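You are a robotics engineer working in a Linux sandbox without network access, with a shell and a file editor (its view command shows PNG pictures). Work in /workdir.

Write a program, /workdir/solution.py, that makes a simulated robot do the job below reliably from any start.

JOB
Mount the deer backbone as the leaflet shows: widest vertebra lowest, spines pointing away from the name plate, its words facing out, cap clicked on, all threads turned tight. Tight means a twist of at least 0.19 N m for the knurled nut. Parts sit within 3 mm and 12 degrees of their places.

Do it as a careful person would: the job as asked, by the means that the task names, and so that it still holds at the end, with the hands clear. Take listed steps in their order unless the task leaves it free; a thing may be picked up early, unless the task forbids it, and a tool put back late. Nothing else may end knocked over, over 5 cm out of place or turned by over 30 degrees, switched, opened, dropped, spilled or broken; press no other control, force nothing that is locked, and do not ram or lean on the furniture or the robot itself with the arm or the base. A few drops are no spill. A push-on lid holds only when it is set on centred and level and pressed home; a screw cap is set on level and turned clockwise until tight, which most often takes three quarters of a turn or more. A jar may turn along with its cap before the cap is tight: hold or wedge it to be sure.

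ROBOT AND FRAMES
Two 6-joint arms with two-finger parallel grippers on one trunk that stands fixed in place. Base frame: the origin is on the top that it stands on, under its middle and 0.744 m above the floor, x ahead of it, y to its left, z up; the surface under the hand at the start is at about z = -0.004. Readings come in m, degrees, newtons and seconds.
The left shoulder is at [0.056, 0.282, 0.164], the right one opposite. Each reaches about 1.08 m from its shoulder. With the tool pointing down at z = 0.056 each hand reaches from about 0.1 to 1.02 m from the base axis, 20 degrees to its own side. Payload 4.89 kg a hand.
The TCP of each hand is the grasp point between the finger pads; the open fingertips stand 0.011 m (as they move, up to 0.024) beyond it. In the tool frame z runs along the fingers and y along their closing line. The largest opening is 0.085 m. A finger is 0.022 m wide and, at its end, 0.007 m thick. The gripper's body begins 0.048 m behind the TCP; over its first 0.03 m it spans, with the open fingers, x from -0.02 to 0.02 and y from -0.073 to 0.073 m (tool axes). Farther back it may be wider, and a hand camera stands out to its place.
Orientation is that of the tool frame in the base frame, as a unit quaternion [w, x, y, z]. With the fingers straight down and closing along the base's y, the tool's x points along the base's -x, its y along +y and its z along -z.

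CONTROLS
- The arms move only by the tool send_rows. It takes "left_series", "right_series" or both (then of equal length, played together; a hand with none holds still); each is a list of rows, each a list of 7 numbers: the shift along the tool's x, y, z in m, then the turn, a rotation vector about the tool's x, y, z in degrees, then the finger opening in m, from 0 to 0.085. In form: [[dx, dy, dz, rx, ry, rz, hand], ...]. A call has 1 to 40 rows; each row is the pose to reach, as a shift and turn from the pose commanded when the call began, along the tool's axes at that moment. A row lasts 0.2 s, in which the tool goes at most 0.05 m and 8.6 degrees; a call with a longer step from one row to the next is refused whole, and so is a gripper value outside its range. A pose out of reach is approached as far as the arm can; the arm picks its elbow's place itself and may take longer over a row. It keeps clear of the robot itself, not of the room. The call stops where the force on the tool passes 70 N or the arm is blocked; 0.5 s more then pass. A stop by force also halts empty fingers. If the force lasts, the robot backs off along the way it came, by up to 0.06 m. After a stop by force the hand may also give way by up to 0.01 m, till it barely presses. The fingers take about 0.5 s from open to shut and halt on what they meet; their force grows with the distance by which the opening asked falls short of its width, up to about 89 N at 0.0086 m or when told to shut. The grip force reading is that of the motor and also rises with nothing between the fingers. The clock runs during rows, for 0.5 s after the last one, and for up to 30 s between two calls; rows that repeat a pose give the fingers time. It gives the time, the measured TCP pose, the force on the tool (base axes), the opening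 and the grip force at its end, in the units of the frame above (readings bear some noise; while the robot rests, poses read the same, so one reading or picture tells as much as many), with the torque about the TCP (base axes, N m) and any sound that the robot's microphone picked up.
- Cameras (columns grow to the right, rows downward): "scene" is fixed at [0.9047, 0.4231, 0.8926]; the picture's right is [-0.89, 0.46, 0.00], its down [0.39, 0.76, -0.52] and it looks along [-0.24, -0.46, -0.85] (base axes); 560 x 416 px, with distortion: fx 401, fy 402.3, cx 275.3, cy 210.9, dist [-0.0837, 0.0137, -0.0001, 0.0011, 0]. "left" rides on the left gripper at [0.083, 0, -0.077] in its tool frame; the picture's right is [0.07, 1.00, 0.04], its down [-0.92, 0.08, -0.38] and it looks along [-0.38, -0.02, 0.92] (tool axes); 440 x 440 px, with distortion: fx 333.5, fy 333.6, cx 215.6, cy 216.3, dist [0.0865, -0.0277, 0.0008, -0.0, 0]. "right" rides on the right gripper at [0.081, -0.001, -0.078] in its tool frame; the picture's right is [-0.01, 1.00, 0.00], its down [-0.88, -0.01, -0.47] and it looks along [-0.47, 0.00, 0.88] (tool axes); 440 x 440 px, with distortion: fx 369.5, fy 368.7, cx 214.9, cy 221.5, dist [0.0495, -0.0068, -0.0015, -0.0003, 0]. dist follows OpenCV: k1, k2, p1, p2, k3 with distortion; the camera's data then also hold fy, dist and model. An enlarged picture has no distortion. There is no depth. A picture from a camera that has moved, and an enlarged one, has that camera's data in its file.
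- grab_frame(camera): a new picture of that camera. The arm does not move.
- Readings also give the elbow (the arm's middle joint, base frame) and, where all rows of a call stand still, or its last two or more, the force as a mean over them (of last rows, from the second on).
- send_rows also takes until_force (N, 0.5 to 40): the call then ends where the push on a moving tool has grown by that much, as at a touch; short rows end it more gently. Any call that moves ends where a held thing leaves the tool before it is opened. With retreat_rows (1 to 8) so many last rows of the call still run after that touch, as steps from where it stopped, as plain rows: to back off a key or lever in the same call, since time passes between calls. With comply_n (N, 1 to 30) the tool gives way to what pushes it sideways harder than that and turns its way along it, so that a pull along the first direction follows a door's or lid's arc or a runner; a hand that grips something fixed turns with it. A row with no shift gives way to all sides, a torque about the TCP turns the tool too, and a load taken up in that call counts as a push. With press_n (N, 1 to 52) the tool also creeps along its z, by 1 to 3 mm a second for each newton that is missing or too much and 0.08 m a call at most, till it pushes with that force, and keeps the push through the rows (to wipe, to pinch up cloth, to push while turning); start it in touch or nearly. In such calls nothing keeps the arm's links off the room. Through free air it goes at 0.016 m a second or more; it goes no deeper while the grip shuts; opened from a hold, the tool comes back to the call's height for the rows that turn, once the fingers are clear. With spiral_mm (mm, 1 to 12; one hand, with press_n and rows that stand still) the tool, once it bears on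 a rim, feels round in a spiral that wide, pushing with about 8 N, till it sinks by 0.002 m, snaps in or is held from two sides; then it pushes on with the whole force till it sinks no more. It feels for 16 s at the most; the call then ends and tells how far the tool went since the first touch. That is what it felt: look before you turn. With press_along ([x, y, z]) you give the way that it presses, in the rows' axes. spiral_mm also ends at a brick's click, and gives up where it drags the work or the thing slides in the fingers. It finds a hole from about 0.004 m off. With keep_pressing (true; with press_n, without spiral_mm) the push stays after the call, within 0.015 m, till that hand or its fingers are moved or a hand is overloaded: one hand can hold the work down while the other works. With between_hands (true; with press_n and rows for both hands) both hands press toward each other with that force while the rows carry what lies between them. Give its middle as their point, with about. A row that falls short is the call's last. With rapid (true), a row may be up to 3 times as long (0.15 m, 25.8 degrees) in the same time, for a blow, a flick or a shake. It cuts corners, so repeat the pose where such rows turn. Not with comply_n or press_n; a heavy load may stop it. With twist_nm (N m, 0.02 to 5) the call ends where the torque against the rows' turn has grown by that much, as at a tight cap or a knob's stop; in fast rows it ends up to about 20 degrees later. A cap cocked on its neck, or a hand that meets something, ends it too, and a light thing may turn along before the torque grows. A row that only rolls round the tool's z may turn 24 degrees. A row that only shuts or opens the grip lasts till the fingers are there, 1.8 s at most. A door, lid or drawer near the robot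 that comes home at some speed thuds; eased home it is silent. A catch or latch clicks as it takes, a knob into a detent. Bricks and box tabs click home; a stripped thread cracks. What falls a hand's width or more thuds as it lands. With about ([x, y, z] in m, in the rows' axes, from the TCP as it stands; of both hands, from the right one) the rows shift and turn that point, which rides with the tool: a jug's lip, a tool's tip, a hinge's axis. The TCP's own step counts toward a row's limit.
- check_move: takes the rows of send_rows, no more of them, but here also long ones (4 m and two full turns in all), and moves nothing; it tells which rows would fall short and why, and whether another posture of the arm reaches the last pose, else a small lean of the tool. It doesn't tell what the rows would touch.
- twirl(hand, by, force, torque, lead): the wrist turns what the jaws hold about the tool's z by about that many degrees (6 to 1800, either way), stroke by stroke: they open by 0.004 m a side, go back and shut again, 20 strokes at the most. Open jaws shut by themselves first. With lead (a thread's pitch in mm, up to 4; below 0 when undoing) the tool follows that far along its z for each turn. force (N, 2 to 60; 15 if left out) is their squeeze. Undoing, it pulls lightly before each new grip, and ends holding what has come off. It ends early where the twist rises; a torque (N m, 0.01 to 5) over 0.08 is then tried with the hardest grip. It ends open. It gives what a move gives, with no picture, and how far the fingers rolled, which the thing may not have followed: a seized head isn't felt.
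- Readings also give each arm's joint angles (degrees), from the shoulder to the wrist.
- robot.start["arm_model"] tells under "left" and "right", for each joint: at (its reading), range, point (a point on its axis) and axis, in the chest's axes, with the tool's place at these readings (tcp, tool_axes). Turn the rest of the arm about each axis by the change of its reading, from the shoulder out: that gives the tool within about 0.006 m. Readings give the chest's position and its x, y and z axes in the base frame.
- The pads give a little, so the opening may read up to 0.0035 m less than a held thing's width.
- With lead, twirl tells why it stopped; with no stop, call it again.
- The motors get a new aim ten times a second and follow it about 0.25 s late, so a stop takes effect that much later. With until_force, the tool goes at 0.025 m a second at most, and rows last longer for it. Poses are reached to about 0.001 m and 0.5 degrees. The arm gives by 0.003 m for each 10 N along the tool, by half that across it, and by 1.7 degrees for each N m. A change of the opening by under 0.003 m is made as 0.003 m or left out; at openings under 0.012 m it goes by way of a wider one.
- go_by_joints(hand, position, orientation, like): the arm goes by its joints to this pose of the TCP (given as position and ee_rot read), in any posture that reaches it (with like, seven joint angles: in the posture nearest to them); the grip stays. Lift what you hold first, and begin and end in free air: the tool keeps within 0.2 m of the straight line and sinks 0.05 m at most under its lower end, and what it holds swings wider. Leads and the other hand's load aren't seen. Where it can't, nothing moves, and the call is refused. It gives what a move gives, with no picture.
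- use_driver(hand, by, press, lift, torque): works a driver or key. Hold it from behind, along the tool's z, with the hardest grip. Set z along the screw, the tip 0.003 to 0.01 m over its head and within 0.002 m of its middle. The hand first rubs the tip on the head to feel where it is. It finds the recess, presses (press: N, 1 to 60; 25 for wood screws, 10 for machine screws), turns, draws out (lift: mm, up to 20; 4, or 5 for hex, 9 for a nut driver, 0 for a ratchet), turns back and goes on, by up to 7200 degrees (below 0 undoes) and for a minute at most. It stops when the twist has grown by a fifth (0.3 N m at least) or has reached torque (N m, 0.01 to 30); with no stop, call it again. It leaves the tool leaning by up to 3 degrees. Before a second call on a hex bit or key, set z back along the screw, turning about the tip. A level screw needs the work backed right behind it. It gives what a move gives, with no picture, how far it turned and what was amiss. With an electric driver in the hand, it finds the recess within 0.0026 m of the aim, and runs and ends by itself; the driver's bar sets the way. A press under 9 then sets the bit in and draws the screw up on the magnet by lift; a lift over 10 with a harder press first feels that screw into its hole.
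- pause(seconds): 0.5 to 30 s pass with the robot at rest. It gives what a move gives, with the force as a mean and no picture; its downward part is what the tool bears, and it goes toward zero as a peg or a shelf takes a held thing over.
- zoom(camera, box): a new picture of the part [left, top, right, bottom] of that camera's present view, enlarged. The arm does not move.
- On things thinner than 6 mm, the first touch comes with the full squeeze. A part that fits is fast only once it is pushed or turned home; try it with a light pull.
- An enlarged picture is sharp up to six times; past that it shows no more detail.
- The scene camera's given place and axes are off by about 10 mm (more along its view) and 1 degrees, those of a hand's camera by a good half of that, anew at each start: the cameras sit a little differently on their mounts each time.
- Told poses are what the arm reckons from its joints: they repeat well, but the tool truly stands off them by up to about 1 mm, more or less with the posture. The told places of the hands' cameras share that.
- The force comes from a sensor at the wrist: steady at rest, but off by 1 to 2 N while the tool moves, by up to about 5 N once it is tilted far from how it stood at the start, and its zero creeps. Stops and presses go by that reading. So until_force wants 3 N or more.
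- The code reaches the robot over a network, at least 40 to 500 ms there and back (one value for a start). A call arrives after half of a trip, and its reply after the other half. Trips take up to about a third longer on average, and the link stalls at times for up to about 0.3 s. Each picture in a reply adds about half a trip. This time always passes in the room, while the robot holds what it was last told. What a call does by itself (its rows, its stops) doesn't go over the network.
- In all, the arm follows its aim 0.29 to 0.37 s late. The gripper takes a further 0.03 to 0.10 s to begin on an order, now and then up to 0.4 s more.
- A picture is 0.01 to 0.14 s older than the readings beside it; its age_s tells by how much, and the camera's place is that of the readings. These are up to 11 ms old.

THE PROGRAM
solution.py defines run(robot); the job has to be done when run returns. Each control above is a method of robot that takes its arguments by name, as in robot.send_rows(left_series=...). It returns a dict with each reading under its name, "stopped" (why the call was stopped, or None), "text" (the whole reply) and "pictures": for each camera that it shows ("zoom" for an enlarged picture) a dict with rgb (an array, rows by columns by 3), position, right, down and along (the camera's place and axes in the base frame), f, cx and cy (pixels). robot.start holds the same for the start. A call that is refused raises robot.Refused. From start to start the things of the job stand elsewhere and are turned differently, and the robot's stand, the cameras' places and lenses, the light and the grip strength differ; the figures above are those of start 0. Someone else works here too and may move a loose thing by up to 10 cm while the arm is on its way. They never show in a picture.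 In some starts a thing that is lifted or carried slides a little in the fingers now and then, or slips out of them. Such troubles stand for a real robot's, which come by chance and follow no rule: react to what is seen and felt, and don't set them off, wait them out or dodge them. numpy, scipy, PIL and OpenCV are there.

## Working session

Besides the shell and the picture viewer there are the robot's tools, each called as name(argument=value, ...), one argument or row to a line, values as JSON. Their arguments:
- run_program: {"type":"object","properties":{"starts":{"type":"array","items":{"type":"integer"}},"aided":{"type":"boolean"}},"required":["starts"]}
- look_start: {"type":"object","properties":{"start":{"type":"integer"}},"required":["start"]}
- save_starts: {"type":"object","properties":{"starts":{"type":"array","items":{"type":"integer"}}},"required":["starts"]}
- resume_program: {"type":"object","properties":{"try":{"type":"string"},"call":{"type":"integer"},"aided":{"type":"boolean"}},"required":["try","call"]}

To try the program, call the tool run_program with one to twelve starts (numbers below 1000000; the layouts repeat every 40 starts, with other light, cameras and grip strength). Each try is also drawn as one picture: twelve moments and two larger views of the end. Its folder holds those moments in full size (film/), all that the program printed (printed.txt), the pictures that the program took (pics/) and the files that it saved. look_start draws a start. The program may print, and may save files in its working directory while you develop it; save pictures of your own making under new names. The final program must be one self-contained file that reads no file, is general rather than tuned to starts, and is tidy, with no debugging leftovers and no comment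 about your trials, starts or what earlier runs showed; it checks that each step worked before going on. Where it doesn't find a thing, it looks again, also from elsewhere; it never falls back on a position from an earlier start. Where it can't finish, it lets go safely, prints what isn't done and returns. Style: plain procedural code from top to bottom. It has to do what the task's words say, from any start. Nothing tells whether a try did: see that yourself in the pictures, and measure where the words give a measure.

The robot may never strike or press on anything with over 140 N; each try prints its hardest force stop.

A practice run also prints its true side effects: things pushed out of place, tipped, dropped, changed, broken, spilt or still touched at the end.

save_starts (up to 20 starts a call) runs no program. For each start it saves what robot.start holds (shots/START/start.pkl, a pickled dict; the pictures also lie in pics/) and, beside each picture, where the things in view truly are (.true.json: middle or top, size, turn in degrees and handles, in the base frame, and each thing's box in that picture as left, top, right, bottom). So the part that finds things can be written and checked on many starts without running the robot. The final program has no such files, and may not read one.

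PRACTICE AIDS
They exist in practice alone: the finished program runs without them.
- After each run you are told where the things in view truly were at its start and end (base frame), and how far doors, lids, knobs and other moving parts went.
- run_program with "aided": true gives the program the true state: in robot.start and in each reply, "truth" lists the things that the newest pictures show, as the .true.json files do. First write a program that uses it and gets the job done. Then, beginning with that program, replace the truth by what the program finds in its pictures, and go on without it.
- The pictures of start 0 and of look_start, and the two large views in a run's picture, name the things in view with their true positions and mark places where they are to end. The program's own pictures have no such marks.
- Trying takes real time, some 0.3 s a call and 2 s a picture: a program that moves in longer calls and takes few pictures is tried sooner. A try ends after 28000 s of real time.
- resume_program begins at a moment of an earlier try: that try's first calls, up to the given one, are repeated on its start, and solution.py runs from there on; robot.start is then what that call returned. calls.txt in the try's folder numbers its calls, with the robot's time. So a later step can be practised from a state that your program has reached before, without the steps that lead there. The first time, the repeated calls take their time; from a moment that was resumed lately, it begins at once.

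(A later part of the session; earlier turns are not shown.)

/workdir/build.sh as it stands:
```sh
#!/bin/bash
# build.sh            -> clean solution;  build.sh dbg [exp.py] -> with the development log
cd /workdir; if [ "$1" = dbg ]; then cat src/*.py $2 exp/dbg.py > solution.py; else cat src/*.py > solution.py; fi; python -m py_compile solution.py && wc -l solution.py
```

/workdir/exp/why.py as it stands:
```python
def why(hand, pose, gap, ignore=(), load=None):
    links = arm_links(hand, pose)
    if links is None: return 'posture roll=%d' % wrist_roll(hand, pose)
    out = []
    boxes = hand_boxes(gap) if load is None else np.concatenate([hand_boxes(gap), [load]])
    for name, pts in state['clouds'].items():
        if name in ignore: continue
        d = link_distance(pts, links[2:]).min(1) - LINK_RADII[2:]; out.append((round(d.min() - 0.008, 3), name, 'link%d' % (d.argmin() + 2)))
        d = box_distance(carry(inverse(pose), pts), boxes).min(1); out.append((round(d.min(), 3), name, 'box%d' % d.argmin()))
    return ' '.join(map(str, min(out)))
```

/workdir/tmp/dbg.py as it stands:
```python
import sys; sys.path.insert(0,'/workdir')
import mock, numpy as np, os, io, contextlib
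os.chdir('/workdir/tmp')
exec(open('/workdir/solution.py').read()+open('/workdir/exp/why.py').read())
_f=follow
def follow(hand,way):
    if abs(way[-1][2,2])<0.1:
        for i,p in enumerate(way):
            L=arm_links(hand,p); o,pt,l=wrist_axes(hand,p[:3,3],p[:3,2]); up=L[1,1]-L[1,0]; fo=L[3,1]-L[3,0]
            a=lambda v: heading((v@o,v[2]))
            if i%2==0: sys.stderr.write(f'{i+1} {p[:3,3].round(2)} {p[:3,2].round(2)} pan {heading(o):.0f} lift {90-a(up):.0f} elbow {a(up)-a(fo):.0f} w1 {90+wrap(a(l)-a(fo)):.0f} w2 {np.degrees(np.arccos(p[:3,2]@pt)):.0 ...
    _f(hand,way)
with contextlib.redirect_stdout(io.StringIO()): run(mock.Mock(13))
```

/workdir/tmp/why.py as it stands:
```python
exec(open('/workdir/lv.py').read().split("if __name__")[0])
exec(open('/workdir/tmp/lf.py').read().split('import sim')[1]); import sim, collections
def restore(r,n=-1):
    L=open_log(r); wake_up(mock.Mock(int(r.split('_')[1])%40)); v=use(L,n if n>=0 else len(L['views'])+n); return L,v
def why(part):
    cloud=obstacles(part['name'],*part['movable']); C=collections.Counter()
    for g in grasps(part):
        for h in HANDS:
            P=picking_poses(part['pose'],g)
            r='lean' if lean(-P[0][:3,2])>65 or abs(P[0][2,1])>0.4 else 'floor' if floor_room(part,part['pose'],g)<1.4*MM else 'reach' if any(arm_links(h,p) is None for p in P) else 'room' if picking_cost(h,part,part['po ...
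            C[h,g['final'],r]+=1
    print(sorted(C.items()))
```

```bash
cd /workdir && cat src/g_survey.py src/i_leaflet.py
```

```text
# ---------------------------------------------------------------- getting to know the place

STACK = [name for number in range(1, 7) for name in (f'vertebra {number}', f'cork disc {number}')][:-1] + ['nut']
PARTS = STACK + ['cap', 'name plate']


def wake_up(robot):
    start = robot.start
    state.clear()
    state.update(robot=robot, read={key: value for key, value in start.items() if key.startswith(HANDS)},
                 board_z=0.005, scale=1.0, load=dict.fromkeys(HANDS), lens={}, mount={}, correction={}, stand_z={},
                 heard='', misses=[])
    state['shoulder'] = {hand: np.add(start['chest position'], start['arm_model'][hand]['point'][0]) for hand in HANDS}
    state['aim'] = {hand: tool(hand) for hand in HANDS}
    state['gap'] = dict.fromkeys(HANDS, WIDE_OPEN)
    for hand in HANDS:
        state['lens'][hand] = start['pictures'].get(hand) or call('grab_frame', camera=hand)['pictures'][hand]
        state['mount'][hand] = inverse(tool(hand)) @ told_camera(state['lens'][hand])
        state['correction'][hand] = np.eye(4)
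    things.clear()
    for name in PARTS + ['stand', 'holder', 'board', 'leaflet']:
        add_thing(name)


def add_thing(name):
    word = name.split()[0]
    things[name] = {'name': name, 'kind': {'vertebra': 'bone', 'cork': 'disc', 'name': 'plate'}.get(word, word),
                    'rank': len(things) // 2, 'pose': None, 'mounted': False, 'failed': [], 'movable': ['leaflet']}
    return things[name]


def lose(thing, last=None):
    """Forget where a thing is, but for its last pose, which tells where to look first."""
    if last is not None or thing['pose'] is not None:
        thing['last'] = thing['pose'] if last is None else last
    for other in things.values():
        if other is thing or other['mounted'] and thing['kind'] == 'stand':
            other['pose'] = None


def note(found, doubt=0.0):
    """Give the places of what was recognised to the things that fit, unless something else is known to be there."""
    news, found = False, [entry for entry in found if entry[0] > RECOGNISED[entry[1]['kind']] + doubt]
    for _, model, pose in sorted(found, key=lambda entry: 0.15 * (entry[1]['kind'] in ROUND) - entry[0]):
        kind, point = model['kind'], centre(model, pose)
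        there = {other['kind'] for other in placed('leaflet') if not other['mounted']
                 and cloud_distance(cloud_of(other, other['pose'])[:, [0, 1, 3, 3]], balls([point * [1, 1, 0]], 0)) < 0.009}
        fitting = [thing for thing in things.values() if thing['kind'] == kind and not thing['mounted']
                   and (thing['rank'] == model['rank'] if kind == 'bone' else thing['pose'] is None)]
        if fitting and there <= {'stand', 'pedestal', {'plate': 'holder', 'holder': 'plate'}.get(kind)}:
            put(fitting[0], pose)
            news = True
            if kind == 'disc' and 'pedestal' not in there:
                add_thing(f'pedestal {len(things)}')['pose'] = upright(pose[:3, 3])
    return news


def put(thing, pose):
    """Note a thing's pose. The stand takes along what is on it; a round thing that leans is rolled till its x is level."""
    if thing['kind'] == 'stand':
        for part, place in riders(pose):
            part['pose'] = place
    elif thing['kind'] in ROUND and 1 < lean(pose[:3, 2]) < 179:
        level = unit(cross(EZ, pose[:3, 2]))
        pose = frame(np.column_stack([level, cross(pose[:3, 2], level), pose[:3, 2]]), pose[:3, 3])
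    thing['pose'] = pose


def riders(stand_pose):
    """The mounted parts, with their poses."""
    return [(part, stand_pose @ seat(part)) for part in things.values() if part['mounted']]


def seat(part):
    """Where a part belongs, in the stand's frame."""
    if part['kind'] == 'plate':
        return shift(0, SLOT_Y * state['scale'], SLOT_FLOOR * state['scale'])
    if part['kind'] == 'cap':
        return shift(z=(ROD_TOP - CAP_LOOSE) * state['scale'])
    return shift(z=COLLAR_TOP * state['scale'] + sum(size(things[name])[2] for name in STACK[:STACK.index(part['name'])]))


def rod_tip():
    return carry(things['stand']['pose'], [0, 0, ROD_TOP * state['scale']])


def overview():
    """Find the board and the leaflet from high above, with the upper arms drawn back."""
    views = []
    for swerve in (15, -15, 45):
        for hand in HANDS:
            swing = SIDE[hand] * heading(wrist_axes(hand, tool(hand)[:3, 3], -EZ)[0])
            place = waiting_pose(hand, swing, 0.4)[:3, 3] + 0.07 * EX
            slide(hand, hand_down(place, SIDE[hand] * (90 - swerve)))
            views.append(take(hand))
        things['board']['pose'] = find_board(views)
        if things['board']['pose'] is not None:
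            things['leaflet']['pose'] = find_leaflet(views)
        if things['leaflet']['pose'] is not None:
            return views
    raise Trouble('the board and the leaflet were not both found')


def scan(view, point, wanted):
    """Enlarge what strikes the eye in this view near the point, and note what it turns out to be.

    Where a closer look has not borne out an earlier find, it takes a clearer match.
    """
    stand, bearers = things['stand'], [{'plate': 'holder', 'disc': 'pedestal'}.get(thing['kind']) for thing in wanted]
    tried, fruitless = [], 0
    while fruitless < 6 and any(thing['pose'] is None for thing in wanted):
        pixels = spots(view, unexplained(view, [thing['name'] for thing in placed() if thing['kind'] in bearers]))
        fresh = [spot for spot in on_level(view, pixels, state['board_z'] + 0.015)
                 if np.linalg.norm(spot - point) < 0.3 and all(np.linalg.norm(spot - other) > 0.012 for other in tried)]
        if not fresh:
            break
        kinds, radius, spot = ['bone', 'disc', 'nut', 'cap', 'plate', 'holder'], 0.075, fresh[0]
        if stand['pose'] is None:
            kinds, radius, spot = ['stand'], 0.11, max(fresh[:30], key=lambda spot: matches(
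                stand, resting_poses(stand, view, project(view, spot)), view, 0.03, 2 * MM)[0][0])
        close = take(view['hand'], spot, radius)
        misses = sum(np.linalg.norm(spot - miss) < 0.05 for miss in state['misses'])
        fruitless += not note(recognise(kinds, close, project(close, spot)), min(0.04 * misses, 0.12))
        tried.append(spot)


def lookouts(wanted):
    """Where to look for these things: point, distance, slants and azimuths of the camera.

    The name plate stands on its edge, so it is known only from the side of its words.
    """
    board, plate, holder = things['board']['pose'], things['name plate'], things['holder']
    thirds = sorted((carry(board, [x, 0, 0]) for x in (0, -0.28, 0.28)), key=lambda point: -point[1])
    lasts = [np.r_[thing['last'][:2, 3], state['board_z']] for thing in wanted if 'last' in thing]
    swerves = np.arange(-30, 31, 15)
    if wanted[-1] is plate and 'last' in plate:
        yield lasts[-1], 0.38, (28, 20), heading(-plate['last'][:3, 1]) + swerves
    for point in lasts + (thirds[1:2] if things['stand']['pose'] is None else []) + thirds:
        yield point, 0.48, (0, 15, 30), range(0, 360, 20)
    for side in (-90, 90):
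        if plate['pose'] is None and holder['pose'] is not None:
            yield centre(holder), 0.38, (28, 20), heading(holder['pose'][:3, 0]) + side + swerves
    for point, azimuth in itertools.product(lasts + thirds, (180, 90, 270, 0)):
        yield point, 0.42, (28, 18), azimuth + swerves


def search(*names):
    """Look for these things, from ever new places, till all are found. Gives the views."""
    wanted, views = [things[name] for name in names], []
    for point, distance, slants, azimuths in lookouts(wanted):
        if all(thing['pose'] is not None for thing in wanted):
            break
        for hand in sorted(HANDS, key=lambda hand: (state['load'][hand] is None, hand not in state['stand_z'])):
            if state['load'][hand] is None:
                state['gap'][hand] = WIDE_OPEN
            view = look(hand, point, None, distance, slants, azimuths)
            if view:
                views.append(view)
                scan(view, point, wanted)
                break
    missing = [thing['name'] for thing in wanted if thing['pose'] is None]
    if missing:
        raise Trouble('not found: ' + ', '.join(missing))
    return views


def calibrate(hand):
    """Look at the stand from all round. That tells where the hand's camera truly sits and, the first time, the scale."""
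    stand, first = things['stand'], not state['stand_z']
    tip, foot, before = rod_tip(), stand['pose'][:3, 3] + 0.02 * EZ, (state['correction'][hand], state['scale'])

    def adjust(views, reach):
        pose, support = fit(stand, stand['pose'], views, (0.01, 0.01, 0.01, 0, 0, 2), reach, riders(stand['pose']), [hand], 0.02 * first)
        put(stand, pose)
        return np.median(support)

    state['gap'][hand] = WIDE_OPEN
    wide, close, support = [], [], 0.0
    for roll, tilts in ((-125, (0, -18, 18)), (-35, (-20, 20, 0)), (55, (0, 18, -18)), (145, (20, -20, 0))):
        azimuth = heading(rolled_pose(hand, tip + 0.05 * EZ, -EZ, roll)[:3, 0])
        if travel(hand, [viewpoint(hand, tip, 0.16, 21 - 0.6 * tilt, azimuth + swerve, tilt)
                         for tilt in tilts for swerve in (0, -20, 20, -40, 40)], 0.015):
            wide += [take(hand), take(hand, foot, 0.09)]
            close.append(take(hand, tip - 0.015 * EZ, 0.03))
    if len(close) >= 3:
        adjust(wide, 0.02)
        adjust(wide, 0.004)
        for azimuth in (60, 180, 300):
            close += filter(None, [look(hand, foot, 0.1, 0.3, (35, 25), range(azimuth - 45, azimuth + 46, 15))])
        adjust(wide + close, 0.006)
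        support = adjust(wide + close, 0.0)
    if support < SEEN:
        state['correction'][hand], state['scale'] = before
        lose(stand)
        raise Trouble('the stand could not be measured')
    state['stand_z'][hand] = stand['pose'][2, 3]
    if first:
        state['board_z'] = things['board']['pose'][2, 3] = stand['pose'][2, 3]


def survey():
    """Find everything. The discs next to the stand are to be used first, while the stack is still low."""
    views = overview()
    for hand in HANDS * 2:
        try:
            views += search('stand')
            calibrate(hand)
            break
        except Trouble as trouble:
            print('Trying again:', trouble)
    else:
        raise Trouble('the stand could not be measured')
    things['board']['pose'] = refit_board(views, 0.02)
    views = [view for view in views + search(*PARTS) if view['hand'] == hand]
    things['board']['pose'] = refit_board(views, 0.01)
    pose = find_leaflet(views, things['leaflet']['pose'])
    things['leaflet']['pose'] = things['leaflet']['home'] = things['leaflet']['pose'] if pose is None else pose
    discs = [thing for thing in placed() if thing['kind'] == 'disc']
    for disc, pose in zip(discs, sorted((disc['pose'] for disc in discs), key=lambda pose: apart(pose, things['stand']['pose'])[0])):
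        disc['pose'] = pose
    state['surveyed'] = True


def refit_board(views, reach):
    board = things['board']
    pose, support = fit(board, board['pose'], [green_patch(view) for view in views], (reach, reach, 0, 0, 0, 100 * reach), reach)
    return pose if support.max() > SEEN else board['pose']


# ---------------------------------------------------------------- the leaflet, which may stand in an arm's way

def leaflet_path(goal):
    start = things['leaflet']['pose']
    swing, count = wrap(heading(goal[:3, 0]) - heading(start[:3, 0])), 2 + int(apart(start, goal)[0] / 0.025)
    return [upright(start[:3, 3] * (1 - s) + goal[:3, 3] * s, heading(start[:3, 0]) + swing * s) for s in np.linspace(0, 1, count)]


def leaflet_room(pose, cloud):
    """How far the leaflet, with the foot plate behind it, keeps from the board and from everything else."""
    corners = rectangle(0.42, 0.193, 0, 0.0965)
    foot = carry(pose, np.vstack([line(a, b, 0.02) for a, b in zip(corners, np.roll(corners, 1, 0))]))
    rim = carry(pose, line([-0.21, 0.15, 0.263], [0.21, 0.15, 0.263], 0.02))
    return min(beyond('board', foot).min(), cloud_distance(balls(np.vstack([foot, rim]), 0.0), cloud))


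def leaflet_grips(path):
    """Ways to take the leaflet along the path by its top edge: hand, grasp, the tool's poses and the room taken."""
    rest = obstacles('leaflet')
    scenes = [np.vstack([rest, cloud_of(things['leaflet'], pose)]) for pose in path]
    holds = sorted(itertools.product((0, 0.06, -0.06, 0.12, -0.12, 0.18, -0.18), (0, 20, 40, -20)),
                   key=lambda hold: abs(hold[0]) + abs(hold[1]) / 400)
    for room, (x, tilt), hand, azimuth in itertools.product((0.012, 0.004), holds, HANDS, (0, 180)):
        grasp = shift(x, 0.15, 0.263) @ turn(EX, -30) @ hand_down((0, 0, 0), azimuth, tilt) @ shift(z=0.004)
        poses = [pose @ grasp for pose in path] + [pose @ grasp @ shift(z=-0.05) for pose in (path[0], path[-1])]
        if all(clearance(hand, pose, 0.04, scene) > room for pose, scene in zip(poses, scenes + [scenes[0], scenes[-1]])):
            if any(waiting_places(OTHER[hand], poses, np.vstack(scenes), 0.04)):
                yield hand, grasp, poses, np.vstack(scenes)


def measure_leaflet():
    """Look at the leaflet's two lower corners."""
    leaflet, views = things['leaflet'], []
    for x in (-0.15, 0.15):
        point, front = carry(leaflet['pose'], [x, 0.03, 0.05]), heading(-leaflet['pose'][:3, 1])
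        for hand in sorted(HANDS, key=lambda hand: hand not in state['stand_z']):
            state['gap'][hand] = WIDE_OPEN
            view = look(hand, point, None, 0.55, (15, 30, 42), front + np.arange(-80, 81, 20))
            if view:
                views.append(view)
                break
    pose = find_leaflet(views, leaflet['pose']) if views else None
    if pose is None:
        raise Trouble('the leaflet is not where it was')
    leaflet['pose'] = pose


def move_leaflet(goal):
    """Slide the leaflet to the goal by its top edge."""
    leaflet = things['leaflet']
    path = leaflet_path(goal)
    for hand, grasp, poses, sweep in leaflet_grips(path):
        state['gap'][hand] = 0.04
        if go(hand, path[0] @ grasp @ shift(z=-0.05), poses, sweep):
            break
    else:
        raise Trouble('there is no free way to the leaflet')
    try:
        if slide(hand, path[0] @ grasp, 0.005, until_force=4)['stopped']:
            raise Trouble('the fingers met something on their way to the leaflet')
        set_gap(hand, 0.0)
        way = [state['aim'][hand]] + [shift(z=3 * MM) @ pose @ grasp for pose in path] + [path[-1] @ grasp]
        play(hand, [pose for a, b in itertools.pairwise(way) for pose in between(hand, a, b, 0.013)])
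        pose = tool(hand) @ inverse(grasp)
        leaflet['pose'] = upright([*pose[:2, 3], goal[2, 3]], heading(pose[:3, 0]))
    finally:
        set_gap(hand, 0.04)
        slide(hand, state['aim'][hand] @ shift(z=-0.05), 0.02)
        measure_leaflet()


def leaflet_refuge(plan):
    """A place behind the board where the leaflet is out of this plan's way and hinders the rest least; else None."""
    leaflet, board, cloud = things['leaflet'], things['board']['pose'], obstacles('leaflet')
    later = [mounting_plan(part, part['pose'], {}) for part in placed() if part['name'] in PARTS and not part['mounted']]
    yaw = heading(leaflet['home'][:3, 0])
    yaws = yaw, yaw + wrap(2 * (heading(board[:3, 0]) - yaw)) / 2
    least, options = min(0.01, leaflet_room(leaflet['pose'], cloud) - 2 * MM), []
    for x, y, yaw in itertools.product(np.arange(-0.2, 0.29, 0.04), (-0.06, -0.04, -0.02, 0, 0.02), yaws):
        pose = upright(carry(upright(leaflet['home'][:3, 3], yaws[1]), [x, y, 0]), yaw)
        if (leaflet_room(pose, cloud) > 0.012 and not hinders(pose, plan['hand'], plan['poses'])
                and all(leaflet_room(step, cloud) > least for step in leaflet_path(pose))):
            nearby = [pose @ shift(*offset) for offset in ring(0.015, 0, 4)]
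            hindrance = [np.mean([hinders(near, each['hand'], each['poses']) for near in nearby]) for each in [plan] + later if each]
            if hindrance[0] < 0.3:
                options.append((3 * hindrance[0] + sum(hindrance) + apart(pose, leaflet['pose'])[0], pose))
    for _, pose in sorted(options, key=lambda option: option[0])[:8]:
        if any(leaflet_grips(leaflet_path(pose))):
            return pose
    return None
```

```bash
cd /workdir && ./build.sh dbg && rm -rf old/src12 && cp -r src old/src12 && df -h /workdir | tail -1
```

```text
2288 solution.py
/dev/vda        252G   13G   70G  15% /
```

run_program(
  starts=[120,123,124,125,127,128],
)

```text
start 120: the program ran to its end; ended at 1006 s after 606 calls; force stops 0; side effects: none; picture: runs/028_start120/film.png
truly, at the start (base frame, m): slate specimen stand middle [0.494, -0.058, 0.131], turned -166.0 degrees; loin vertebra middle [0.609, -0.375, 0.019], turned 121.0 degrees; cork disc middle [0.585, 0.167, 0.015], turned 105.0 degrees; loin vertebra middle [0.707, -0.226, 0.019], turned 108.0 degrees; cork disc middle [0.57, 0.23, 0.015], turned 111.0 degrees; loin vertebra middle [0.512, -0.251, 0.018], turned -163.0 degrees; cork disc middle [0.558, 0.292, 0.015], turned 118.0 degrees; loin vertebra middle [0.687, -0.443, 0.018], turned -63.0 degrees; cork disc middle [0.518, 0.152, 0.015], turned 113.0 degrees; loin vertebra middle [0.647, 0.023, 0.017], turned -45.0 degrees; cork disc middle [0.509, 0.216, 0.015], turned -83.0 degrees; loin vertebra middle [0.393, 0.023, 0.017], turned 158.0 degrees; name plate middle [0.619, 0.08, 0.02], turned -74.0 degrees; knurled nut middle [0.417, 0.126, 0.012], turned -91.0 degrees; acorn cap middle [0.436,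 0.294, 0.012], turned 168.0 degrees; backbone project board middle [0.532, -0.071, 0.005], turned 103.0 degrees
truly, at the end (base frame, m): slate specimen stand middle [0.495, -0.059, 0.131], turned -167.0 degrees; loin vertebra middle [0.498, -0.073, 0.051], turned -168.0 degrees; cork disc middle [0.495, -0.06, 0.103], turned 75.0 degrees; loin vertebra middle [0.498, -0.073, 0.086], turned -168.0 degrees; cork disc middle [0.495, -0.06, 0.169], turned 59.0 degrees; loin vertebra middle [0.499, -0.074, 0.12], turned -166.0 degrees; cork disc middle [0.495, -0.06, 0.2], turned 78.0 degrees; loin vertebra middle [0.499, -0.075, 0.152], turned -167.0 degrees; cork disc middle [0.496, -0.06, 0.068], turned 84.0 degrees; loin vertebra middle [0.499, -0.075, 0.184], turned -167.0 degrees; cork disc middle [0.495, -0.059, 0.136], turned -112.0 degrees; loin vertebra middle [0.498, -0.076, 0.215], turned -170.0 degrees; name plate middle [0.486, -0.018, 0.043], turned -168.0 degrees; knurled nut middle [0.495, -0.059, 0.234], turned -133.0 degrees; acorn cap middle [0.495, -0.059, 0.257], turned -178.0 degrees
The backbone is mounted.
t 1005.5 calls 606 views 189 cpu 166

start 123: the program ran to its end; ended at 1019 s after 583 calls; force stops 0; side effects: none; picture: runs/028_start123/film.png
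truly, at the start (base frame, m): slate specimen stand middle [0.529, -0.02, 0.128], turned -36.0 degrees; loin vertebra middle [0.493, -0.312, 0.018], turned 99.0 degrees; cork disc middle [0.609, 0.2, 0.014], turned 89.0 degrees; loin vertebra middle [0.593, -0.22, 0.017], turned 130.0 degrees; cork disc middle [0.611, 0.264, 0.014], turned 100.0 degrees; loin vertebra middle [0.516, -0.199, 0.017], turned -12.0 degrees; cork disc middle [0.611, 0.333, 0.014], turned 69.0 degrees; loin vertebra middle [0.602, -0.336, 0.016], turned -106.0 degrees; cork disc middle [0.539, 0.2, 0.014], turned 88.0 degrees; loin vertebra middle [0.359, -0.36, 0.016], turned 34.0 degrees; cork disc middle [0.542, 0.267, 0.014], turned -100.0 degrees; loin vertebra middle [0.464, 0.196, 0.015], turned 20.0 degrees; name plate middle [0.592, 0.114, 0.019], turned -104.0 degrees; knurled nut middle [0.653, 0.406, 0.001], turned -97.0 degrees; acorn cap middle [0.458, 0.3, 0.01], turned 28.0 degrees; backbone project board middle [0.497, -0.016, 0.003], turned 89.0 degrees
truly, at the end (base frame, m): slate specimen stand middle [0.529, -0.02, 0.128], turned -36.0 degrees; loin vertebra middle [0.537, -0.008, 0.049], turned -34.0 degrees; cork disc middle [0.528, -0.02, 0.101], turned 74.0 degrees; loin vertebra middle [0.537, -0.008, 0.084], turned -33.0 degrees; cork disc middle [0.529, -0.02, 0.166], turned 68.0 degrees; loin vertebra middle [0.537, -0.008, 0.117], turned -35.0 degrees; cork disc middle [0.528, -0.02, 0.197], turned 42.0 degrees; loin vertebra middle [0.538, -0.008, 0.15], turned -36.0 degrees; cork disc middle [0.529, -0.02, 0.066], turned 73.0 degrees; loin vertebra middle [0.538, -0.007, 0.181], turned -36.0 degrees; cork disc middle [0.529, -0.02, 0.134], turned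 -138.0 degrees; loin vertebra middle [0.539, -0.007, 0.212], turned -36.0 degrees; name plate middle [0.504, -0.054, 0.041], turned -35.0 degrees; knurled nut middle [0.529, -0.02, 0.231], turned 173.0 degrees; acorn cap middle [0.529, -0.02, 0.254], turned 147.0 degrees; backbone leaflet middle [0.185, -0.062, 0.127], turned 93.0 degrees
The backbone is mounted.
t 1019.4 calls 583 views 190 cpu 213

start 124: the program ran to its end; ended at 1632 s after 761 calls; force stops 0; side effects: none; picture: runs/028_start124/film.png
truly, at the start (base frame, m): slate specimen stand middle [0.47, -0.07, 0.123], turned 103.0 degrees; loin vertebra middle [0.54, -0.424, 0.014], turned 50.0 degrees; cork disc middle [0.576, 0.169, 0.01], turned 93.0 degrees; loin vertebra middle [0.618, -0.178, 0.014], turned 132.0 degrees; cork disc middle [0.573, 0.235, 0.01], turned 113.0 degrees; loin vertebra middle [0.367, -0.181, 0.013], turned 27.0 degrees; cork disc middle [0.57, 0.294, 0.01], turned 93.0 degrees; loin vertebra middle [0.648, -0.408, 0.009], turned 72.0 degrees; cork disc middle [0.506, 0.165, 0.01], turned 97.0 degrees; loin vertebra middle [0.448, -0.311, 0.012], turned 7.0 degrees; cork disc middle [0.505, 0.226, 0.01], turned -68.0 degrees; loin vertebra middle [0.613, 0.012, 0.012], turned 27.0 degrees; name plate middle [0.58, 0.073, 0.016], turned -87.0 degrees; knurled nut middle [0.431, 0.13, 0.006], turned -163.0 degrees; acorn cap middle [0.511, 0.336, 0.007], turned -80.0 degrees; backbone project board middle [0.48, -0.052, 0.0], turned 93.0 degrees
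truly, at the end (base frame, m): slate specimen stand middle [0.472, -0.075, 0.123], turned -153.0 degrees; loin vertebra middle [0.476, -0.089, 0.045], turned -161.0 degrees; cork disc middle [0.472, -0.076, 0.096], turned 168.0 degrees; loin vertebra middle [0.478, -0.088, 0.079], turned -154.0 degrees; cork disc middle [0.472, -0.076, 0.16], turned -176.0 degrees; loin vertebra middle [0.479, -0.089, 0.112], turned -154.0 degrees; cork disc middle [0.472, -0.075, 0.191], turned 155.0 degrees; loin vertebra middle [0.479, -0.089, 0.144], turned -152.0 degrees; cork disc middle [0.472, -0.075, 0.062], turned 176.0 degrees; loin vertebra middle [0.478, -0.09, 0.175], turned -155.0 degrees; cork disc middle [0.472, -0.075, 0.128], turned -3.0 degrees; loin vertebra middle [0.479, -0.09, 0.206], turned -155.0 degrees; name plate middle [0.453, -0.039, 0.037], turned -154.0 degrees; knurled nut middle [0.472, -0.075, 0.224], turned 77.0 degrees; acorn cap middle [0.472, -0.075, 0.247], turned 146.0 degrees
The backbone is mounted.
t 1631.8 calls 761 views 206 cpu 183

start 125: the program ran to its end; ended at 1029 s after 558 calls; force stops 0; side effects: none; picture: runs/028_start125/film.png
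truly, at the start (base frame, m): slate specimen stand middle [0.532, -0.033, 0.12], turned -91.0 degrees; loin vertebra middle [0.428, -0.458, 0.015], turned -73.0 degrees; cork disc middle [0.626, 0.075, 0.011], turned -93.0 degrees; loin vertebra middle [0.55, -0.315, 0.014], turned -9.0 degrees; cork disc middle [0.637, 0.135, 0.011], turned 62.0 degrees; loin vertebra middle [0.513, -0.491, 0.014], turned 88.0 degrees; cork disc middle [0.648, 0.196, 0.011], turned -80.0 degrees; loin vertebra middle [0.441, -0.251, 0.014], turned 46.0 degrees; cork disc middle [0.559, 0.089, 0.011], turned -80.0 degrees; loin vertebra middle [0.385, -0.082, 0.013], turned -167.0 degrees; cork disc middle [0.572, 0.143, 0.011], turned -125.0 degrees; loin vertebra middle [0.347, -0.171, 0.013], turned -110.0 degrees; name plate middle [0.606, -0.018, 0.017], turned -101.0 degrees; knurled nut middle [0.484, 0.099, 0.007], turned 56.0 degrees; acorn cap middle [0.618, 0.296, -0.001], turned 99.0 degrees; backbone project board middle [0.483, -0.112, 0.001], turned 79.0 degrees
truly, at the end (base frame, m): slate specimen stand middle [0.533, -0.034, 0.12], turned -91.0 degrees; loin vertebra middle [0.546, -0.035, 0.045], turned -91.0 degrees; cork disc middle [0.533, -0.034, 0.094], turned -106.0 degrees; loin vertebra middle [0.547, -0.035, 0.078], turned -95.0 degrees; cork disc middle [0.533, -0.035, 0.156], turned 48.0 degrees; loin vertebra middle [0.547, -0.035, 0.11], turned -93.0 degrees; cork disc middle [0.533, -0.035, 0.186], turned -94.0 degrees; loin vertebra middle [0.547, -0.034, 0.141], turned -91.0 degrees; cork disc middle [0.533, -0.034, 0.062], turned -93.0 degrees; loin vertebra middle [0.548, -0.035, 0.171], turned -92.0 degrees; cork disc middle [0.533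, -0.035, 0.126], turned -148.0 degrees; loin vertebra middle [0.548, -0.035, 0.201], turned -91.0 degrees; name plate middle [0.606, -0.018, 0.017], turned -101.0 degrees; knurled nut middle [0.533, -0.034, 0.219], turned -91.0 degrees; acorn cap middle [0.618, 0.296, -0.001], turned 99.0 degrees
Trouble: no hand can take the cap where it lies
Trouble: no hand can take the cap where it lies
Trouble: no hand can take the cap where it lies
Trouble: no hand can take the cap where it lies
Trouble: no hand can take the cap where it lies
Trouble: no hand can take the cap where it lies
Trouble: no hand can take the cap where it lies
Trouble: no hand can take the cap where it lies
Trouble: no hand can take the cap where it lies
Trouble: no hand can take the cap where it lies
Trouble: no hand can take the cap where it lies
Not done: the cap is not mounted; the name plate is not mounted; the cap has not clicked
t 1029.3 calls 558 views 220 cpu 243

start 127: the program ran to its end; ended at 1116 s after 599 calls; force stops 0; side effects: none; picture: runs/028_start127/film.png
truly, at the start (base frame, m): slate specimen stand middle [0.386, -0.17, 0.134], turned 79.0 degrees; loin vertebra middle [0.382, -0.567, 0.023], turned 128.0 degrees; cork disc middle [0.609, 0.015, 0.019], turned 84.0 degrees; loin vertebra middle [0.619, -0.418, 0.023], turned -178.0 degrees; cork disc middle [0.614, 0.081, 0.019], turned -76.0 degrees; loin vertebra middle [0.399, -0.389, 0.022], turned 92.0 degrees; cork disc middle [0.616, 0.144, 0.019], turned 92.0 degrees; loin vertebra middle [0.586, -0.59, 0.022], turned -155.0 degrees; cork disc middle [0.546, 0.017, 0.019], turned -69.0 degrees; loin vertebra middle [0.632, -0.249, 0.021], turned -141.0 degrees; cork disc middle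 [0.545, 0.085, 0.019], turned -67.0 degrees; loin vertebra middle [0.354, -0.29, 0.021], turned 129.0 degrees; name plate middle [0.626, -0.065, 0.024], turned -78.0 degrees; knurled nut middle [0.632, -0.138, 0.015], turned -1.0 degrees; acorn cap middle [0.489, 0.14, 0.016], turned -67.0 degrees; backbone leaflet middle [0.188, -0.088, 0.132], turned 80.0 degrees
truly, at the end (base frame, m): slate specimen stand middle [0.389, -0.168, 0.134], turned 28.0 degrees; loin vertebra middle [0.381, -0.156, 0.054], turned 29.0 degrees; cork disc middle [0.388, -0.169, 0.106], turned 16.0 degrees; loin vertebra middle [0.382, -0.155, 0.089], turned 26.0 degrees; cork disc middle [0.389, -0.169, 0.172], turned -166.0 degrees; loin vertebra middle [0.381, -0.156, 0.123], turned 29.0 degrees; cork disc middle [0.389, -0.168, 0.203], turned -4.0 degrees; loin vertebra middle [0.382, -0.155, 0.156], turned 26.0 degrees; cork disc middle [0.389, -0.169, 0.072], turned -127.0 degrees; loin vertebra middle [0.381, -0.154, 0.187], turned 28.0 degrees; cork disc middle [0.389, -0.168, 0.139], turned -164.0 degrees; loin vertebra middle [0.381, -0.154, 0.218], turned 28.0 degrees; name plate middle [0.408, -0.205, 0.047], turned 28.0 degrees; knurled nut middle [0.389, -0.168, 0.237], turned -155.0 degrees; acorn cap middle [0.389, -0.168, 0.26], turned 73.0 degrees; backbone leaflet middle [0.188, -0.087, 0.132], turned 81.0 degrees
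Trouble: the cap has moved
Trouble: the cap is not where it was
The backbone is mounted.
t 1116.0 calls 599 views 210 cpu 331

start 128: the program ran to its end; ended at 993 s after 495 calls; force stops 0; side effects: none; picture: runs/028_start128/film.png
truly, at the start (base frame, m): slate specimen stand middle [0.279, 0.072, 0.124], turned 60.0 degrees; loin vertebra middle [0.586, -0.303, 0.019], turned -47.0 degrees; cork disc middle [0.442, 0.172, 0.015], turned 101.0 degrees; loin vertebra middle [0.656, -0.122, 0.019], turned 17.0 degrees; cork disc middle [0.41, 0.224, 0.015], turned -59.0 degrees; loin vertebra middle [0.541, -0.141, 0.018], turned 10.0 degrees; cork disc middle [0.378, 0.275, 0.015], turned -26.0 degrees; loin vertebra middle [0.73, -0.306, 0.018], turned 130.0 degrees; cork disc middle [0.384, 0.139, 0.015], turned -45.0 degrees; loin vertebra middle [0.405, -0.143, 0.017], turned -34.0 degrees; cork disc middle [0.349, 0.188, 0.015], turned -59.0 degrees; loin vertebra middle [0.449, -0.261, 0.017], turned -78.0 degrees; name plate middle [0.476, 0.074, 0.02], turned -48.0 degrees; knurled nut middle [0.418, 0.322, 0.003], turned -97.0 degrees; acorn cap middle [0.24, 0.212, 0.012], turned 68.0 degrees; backbone project board middle [0.467, -0.056, 0.005], turned 123.0 degrees
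truly, at the end (base frame, m): slate specimen stand middle [0.279, 0.072, 0.124], turned 60.0 degrees; loin vertebra middle [0.267, 0.079, 0.049], turned 60.0 degrees; cork disc middle [0.279, 0.072, 0.128], turned 87.0 degrees; loin vertebra middle [0.268, 0.08, 0.081], turned 57.0 degrees; cork disc middle [0.279, 0.072, 0.159], turned -91.0 degrees; loin vertebra middle [0.266, 0.079, 0.113], turned 63.0 degrees; cork disc middle [0.279, 0.072, 0.188], turned -65.0 degrees; loin vertebra middle [0.266, 0.08, 0.144], turned 60.0 degrees; cork disc middle [0.279, 0.073, 0.065], turned -56.0 degrees; loin vertebra middle [0.266, 0.08, 0.173], turned 60.0 degrees; loin vertebra middle [0.449, -0.261, 0.017], turned -78.0 degrees; name plate middle [0.476, 0.075, 0.02], turned -48.0 degrees; knurled nut middle [0.418, 0.322, 0.003], turned -97.0 degrees; acorn cap middle [0.24, 0.212, 0.012], turned 68.0 degrees; backbone leaflet middle [0.221, -0.282, 0.13], turned 115.0 degrees
Not done: the vertebra 6 is not mounted; the nut is not mounted; the cap is not mounted; the name plate is not mounted; the nut is not tight; the cap has not clicked
t 993.0 calls 495 views 188 cpu 239
```

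```bash
cd /workdir && cat tq.sh; ./tq.sh 028_120 028_123 028_124 028_125 028_127 2>&1 | cut -c1-1500; grep leant runs/028*/log.txt | head
```

```text
#!/bin/bash
# tq.sh RUN_START...: tightening and cap press traces
for r in "$@"; do d=runs/${r%_*}_start${r#*_}; echo "== $r"
python - $d <<'P'
import re,sys
mode=None; out=''
for l in open(sys.argv[1]+'/log.txt'):
    if re.search(r'\d +tighten_nut',l): mode='spin'; out+='\n T:'; n=0
    if re.search(r'\d +click_cap',l): mode='cap0'; out+='\n C:'
    if re.search(r' bear_down',l) and '=' not in l and mode in('spin','cap0'):
        out+=f' strokes {n} G{g} ' if mode=='spin' else ''; mode={'spin':'t','cap0':'c'}[mode]; p0=p
    if '= tighten' in l or '= click_cap' in l: mode=None
    q=re.search(r' \. [lr] (\d+) (.*?)<([-\d.]+) ([-\d.]+) ([-\d.]+).* G ([\d.]+) F \[(.*?)\] Q ([-\d.]+) (\w*)',l)
    if q:
        p=[float(q[k]) for k in (3,4,5)]; F=eval(q[7]); g=q[6]
        if mode=='spin' and 'twist' in l: n+=1
        if mode=='t' and q[1]=='3' and p[2]<p0[2]+3: out+=f'{p[2]-p0[2]:.1f}/{F[2]:.0f}/{q[8]} '
        if mode=='c' and q[1]=='1' and (F[2]>50 or q[9] or 28<F[2]<33): out+=f'({p[0]-p0[0]:.1f},{p[1]-p0[1]:.1f},{p[2]-p0[2]:.1f})F{F[0]:.0f},{F[1]:.0f},{F[2]:.0f}{q[9]} '
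print(out[1:])
P
done
== 028_120
 T: strokes 8 G35.6 -0.1/13/0.15 -0.1/12/0.15 -0.1/13/0.21 -0.1/13/0.25 -0.2/13/0.24 -0.1/12/0.4 -0.1/11/0.32 -0.2/12/-0.01 -0.1/-0/0.0 
 C:(0.7,-0.4,-1.6)F-3,2,21snap 
== 028_123
 T: strokes 8 G31.4 -0.2/11/0.01 -0.7/9/0.16 -0.7/9/0.2 -0.8/8/0.24 -0.9/8/0.29 -1.0/9/0.19 -1.0/9/0.34 -1.1/9/-0.11 
 C:(1.1,-0.9,-0.9)F-2,1,31 (2.2,-1.0,-2.2)F-2,1,41snap 
== 028_124
 T: strokes 11 G31.7 -0.5/10/0.12 -0.5/8/0.09 -0.5/8/0.12 -0.5/8/0.11 -0.6/8/0.11 -0.6/8/0.05 -0.7/7/0.11 -0.7/8/0.08 -0.8/8/0.11 -0.8/8/0.12 -0.8/8/0.09 -0.9/8/0.12 -1.4/8/0.1 -1.4/8/0.08 -1.4/8/0.08 -1.4/8/0.11 -1.5/8/-0.13 
 T: strokes 2 G31.6 -1.5/14/0.13 -1.5/12/0.15 -1.7/12/0.16 -1.7/12/0.18 -1.8/12/0.19 -1.8/12/0.16 -1.9/12/0.13 -2.0/12/0.13 -2.0/12/0.14 -2.0/12/0.18 -2.1/12/0.16 -2.2/12/0.13 -2.2/12/0.12 -2.3/12/0.15 -2.3/12/0.15 -2.4/12/0.16 -2.5/12/-0.05 0.5/-0/-0.04 
 T: strokes 1 G31.8 -0.1/6/0.08 -0.2/6/0.09 -0.2/6/0.07 -0.2/6/0.07 -0.2/6/0.05 -0.2/6/0.05 -0.3/6/0.1 -0.3/6/0.05 -0.3/6/0.08 -0.2/6/0.08 -0.2/6/0.08 -0.2/6/0.07 -0.2/5/0.1 -0.3/6/0.1 -0.3/5/0.05 -0.4/6/0.07 -0.4/6/-0.16 
 T: strokes 6 G32.0 -0.1/10/0.1 -0.1/10/0.11 -0.2/10/0.12 -0.2/10/0.13 -0.2/10/0.11 -0.2/10/0.15 -0.3/10/0.16 -0.4/11/-0.02 
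 C:(0.7,-1.1,-1.6)F-1,2,25snap 
== 028_125
 T: strokes 8 G51.0 -0.1/21/0.17 -0.1/18/0.2 -0.2/18/0.2 -0.2/18/0.24 -0.2/18/0.32 -0.2/18/0.38 -0.2/18/-0.13 -0.2/1/-0.05 
== 028_127
 T: strokes 7 G70.1 0.0/20/0.17 0.0/20/0.17 0.0/20/0.25 -0.1/20/0.27 -0.1/19/0.29 -0.1/20/0.34 -0.2/19/0.36 -0.2/20/-0.12 -0.1/0/0.03 
 C:(-0.2,-0.1,-1.2)F-2,1,7snap 
```

```bash
cd /workdir && cat exp/dbg.py; cat lv.py
```

```text
# ---------------------------------------------------------------- development log
import pickle, time, traceback
np.set_printoptions(precision=2, suppress=True, linewidth=200)
DBG = {'views': [], 'lines': [], 't': 0.0, 'truth': None, 'depth': 0, 'stack': [], 'calls': 0, 'fits': []}


def say(*a):
    DBG['lines'].append(f"{DBG['t']:7.1f} c{DBG['calls']:<4d}" + '  ' * DBG['depth'] + ' '.join(map(str, a)))
    with open('log.txt', 'a') as f:
        f.write(DBG['lines'][-1] + '\n')


def brief(x):
    if isinstance(x, np.ndarray) and x.shape == (4, 4):
        return f'<{x[0,3]*1000:.1f} {x[1,3]*1000:.1f} {x[2,3]*1000:.1f} y{heading(x[:3,0]):.1f} l{lean(x[:3,2]):.1f}>'
    if isinstance(x, dict):
        if 'rgb' in x: return f"view{x.get('n')}"
        if 'kind' in x: return x.get('name') or f"{x['kind']}{x['rank']}"
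        return '{' + ' '.join(f'{k}={brief(v)}' for k, v in x.items() if k != 'poses') + '}'
    if isinstance(x, (list, tuple)): return '[' + ' '.join(brief(v) for v in x[:4]) + (' ..]' if len(x) > 4 else ']')
    if isinstance(x, (float, np.floating)): return f'{x:.4f}'
    if isinstance(x, np.ndarray): return str(x.round(4).tolist()) if x.size < 20 else f'array{x.shape}'
    return str(x)


def lean_things():
    return {n: {**{k: v for k, v in t.items() if k != 'grasps'}, 'failed': list(t.get('failed', []))} for n, t in things.items()}


_call = call
def call(name, **a):
    DBG['calls'] += 1
    r = _call(name, **a)
    if r.get('truth') and r.get('pictures'): DBG['truth'] = r['truth']
    DBG['t'] = r.get('t', DBG['t'])
    if name == 'send_rows':
        h = 'left' if 'left_series' in a else 'right'
        say('.', h[0], len(a[h + '_series']), {k: v for k, v in a.items() if 'series' not in k} or '', brief(tool(h)), f"g{state['gap'][h]*1000:.1f}/{opening(h)*1000:.1f}",
            'G', r[h + '_grip_force'], 'F', r[h + '_wrist_force'], 'Q', r[h + '_ft_torque'][2], r.get('heard') or '', (r['stopped'] or '')[:70],
            {k: v for k, v in r.items() if not k.startswith(('left_', 'right_', 'chest', 'stopped')) and 'joints allow' not in k and k not in ('t', 'text', 'pictures', 'truth', 'heard')} or '')
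    return r


_take = take
def take(*a, **k):
    v = _take(*a, **k)
    v['n'] = len(DBG['views'])
    keep = {key: v[key] for key in ('hand', 'f', 'told', 'centre', 'tool', 'gap', 'n')}
    keep.update(png=cv2.imencode('.png', v['rgb'])[1], tag='/'.join(DBG['stack'][-2:]), truth=DBG['truth'], t=DBG['t'], scale=state['scale'],
                correction=dict(state['correction']), board_z=state['board_z'], stand_z=dict(state['stand_z']),
                things=lean_things())
    DBG['views'].append(keep)
    return v


_fit = fit
def fit(thing, guess, views, doubt, reach=0.0, others=(), *a, **k):
    r = _fit(thing, guess, views, doubt, reach, others, *a, **k)
    if not {'recognise', 'find_leaflet'} & set(DBG['stack']):
        say('fit', brief(thing), [v['n'] for v in views], brief(guess), '->', brief(r[0]), r[1].round(2))
        DBG['fits'].append(dict(thing={'kind': thing['kind'], 'rank': thing['rank']}, guess=guess, pose=r[0], support=r[1], views=[v['n'] for v in views], by=DBG['stack'][-1],
                                doubt=doubt, reach=reach, others=[({'kind': t['kind'], 'rank': t['rank']}, p) for t, p in others]))
    return r


_search = search
def search(*names):
    if DBG.get(names, 0) >= 2: raise Trouble('given up')
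    try:
        return _search(*names)
    except Trouble as e:
        DBG[names] = DBG.get(names, 0) + ('not found' in str(e))
        raise


_go = go
def go(hand, goal, *a):
    DBG['go'] = (hand, goal, *a)
    return _go(hand, goal, *a)


def traced(name):
    inner = globals()[name]
    def outer(*a, **k):
        say(name, *map(brief, a)); DBG['depth'] += 1; DBG['stack'].append(name); cpu = time.process_time()
        try:
            r = inner(*a, **k)
            say('=', name, brief(r), f'cpu {time.process_time() - cpu:.1f}')
            return r
        except Trouble as e:
            say('TROUBLE', e)
            if not hasattr(e, 'kept') and any(w in str(e) for w in ('free way', 'no hand', 'cannot get', 'no room')):
                e.kept = True
                pickle.dump((DBG.get('go'), {k: v for k, v in state.items() if k not in ('robot', 'lens')}, lean_things()), open(f"noway{DBG['calls']}.pkl", 'wb'))
            raise
        finally:
            DBG['depth'] -= 1; DBG['stack'].pop()
    globals()[name] = outer


for _n in '''overview find_board find_leaflet search scan recognise calibrate survey refit_board make_plan moving_plan measure_leaflet move_leaflet leaflet_refuge look_closely
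    measure_hold pick_up set_down set_aside measure_stand measure_nut line_up insert check_seat try_mounting hover_over_rod bear_down tighten_nut click_cap press_on press_plate
    thread is_seated finish stand_back'''.split():
    if _n in globals(): traced(_n)

_run = run
def run(robot):
    open('log.txt', 'w').close()
    try:
        _run(robot)
    except Exception:
        print('\n'.join(l for l in traceback.format_exc().split('\n') if l.strip(' ~^') and 'outer' not in l and 'inner' not in l)[-700:])
    finally:
        fixed = {k: state[k] for k in ('shoulder', 'mount')}
        fixed['lens'] = {h: {k: (np.zeros_like(x) if k == 'rgb' else x) for k, x in p.items() if k in ('rgb', 'f', 'cx', 'cy', 'dist')} for h, p in state['lens'].items()}
        pickle.dump(dict({k: DBG[k] for k in ('views', 'fits')}, fixed=fixed, things=lean_things()), open('log.pkl', 'wb'))
        print('t', DBG['t'], 'calls', DBG['calls'], 'views', len(DBG['views']), 'cpu', round(time.process_time()))
# usage: lv.py DIR [views...] ; shows logged views with fitted outlines.  exec-able: defines open_log, use
import sys; sys.path.insert(0,'/workdir')
exec(open('/workdir/dev.py').read())
def open_log(d):
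    d=d if '/' in d else f'/workdir/runs/{d.split("_")[0]}_start{d.split("_")[1]}'
    L=pickle.load(open(d+'/log.pkl','rb')); return L
def use(L,n):
    v=L['views'][n]; state.update(scale=v['scale'],correction=dict(v['correction']),board_z=v['board_z'],stand_z=v['stand_z']); things.clear(); things.update(v['things'])
    return dev_view(L,n)
def dev_view(L,n):
    v=L['views'][n]
    if 'rgb' not in v: v['rgb']=cv2.imdecode(v['png'],-1); develop(v)
    return v
def pic(L,n,plain=False):
    v=use(L,n); F=[f for f in L['fits'] if n in f['views']]
    if F and F[-1]['by']=='calibrate': use(L,min(max(F[-1]['views'])+1,len(L['views'])-1))
    if F and F[-1]['by']=='measure_hold': v=dict(v,told=inverse(v['tool'])@v['told'])
    T=[(F[-1]['thing'],F[-1]['pose'])] if F else [(t,t['pose']) for t in L['views'][min(n+1,len(L['views'])-1)]['things'].values() if t['pose'] is not None]
    return (f"{n} {v['tag']}"+(f" {F[-1]['support'][F[-1]['views'].index(n)]:.2f}" if F else ''), v['rgb'] if plain else draw(v,T,150))
if __name__=='__main__':
    L=open_log(sys.argv[1]); ns=[]; plain='p' in sys.argv
    for a in sys.argv[2:]:
        if a=='p': continue
        ns+=list(range(int(a.split('-')[0]),int(a.split('-')[-1])+1)) if a[0].isdigit() else [v['n'] for v in L['views'] if a in v['tag']]
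    ns=[n for n in ns if n<len(L['views'])]
    cols=1 if len(ns)==1 else 2 if len(ns) in (2,4) else 3 if len(ns)<7 else 4 if len(ns)<13 else 5
    show([pic(L,n,plain) for n in ns],cols,{1:2,2:1.2,3:1,4:0.8,5:0.65}[cols])
```

```bash
cd /workdir; grep -n "tighten_nut" runs/028_start124/log.txt
```

```text
1007:  953.2 c452 tighten_nut 0.2700 0.3300
1106: 1177.7 c542   = tighten_nut None cpu 1.4
1107: 1177.7 c542 tighten_nut 0.2500 0.5000
1164: 1270.7 c588   = tighten_nut None cpu 2.9
1165: 1270.7 c588 tighten_nut 0.2300 0.2200
1213: 1342.7 c625   = tighten_nut None cpu 2.9
1214: 1342.7 c625 tighten_nut 0.2100 0.3300
1282: 1465.0 c680   = tighten_nut None cpu 3.1
```

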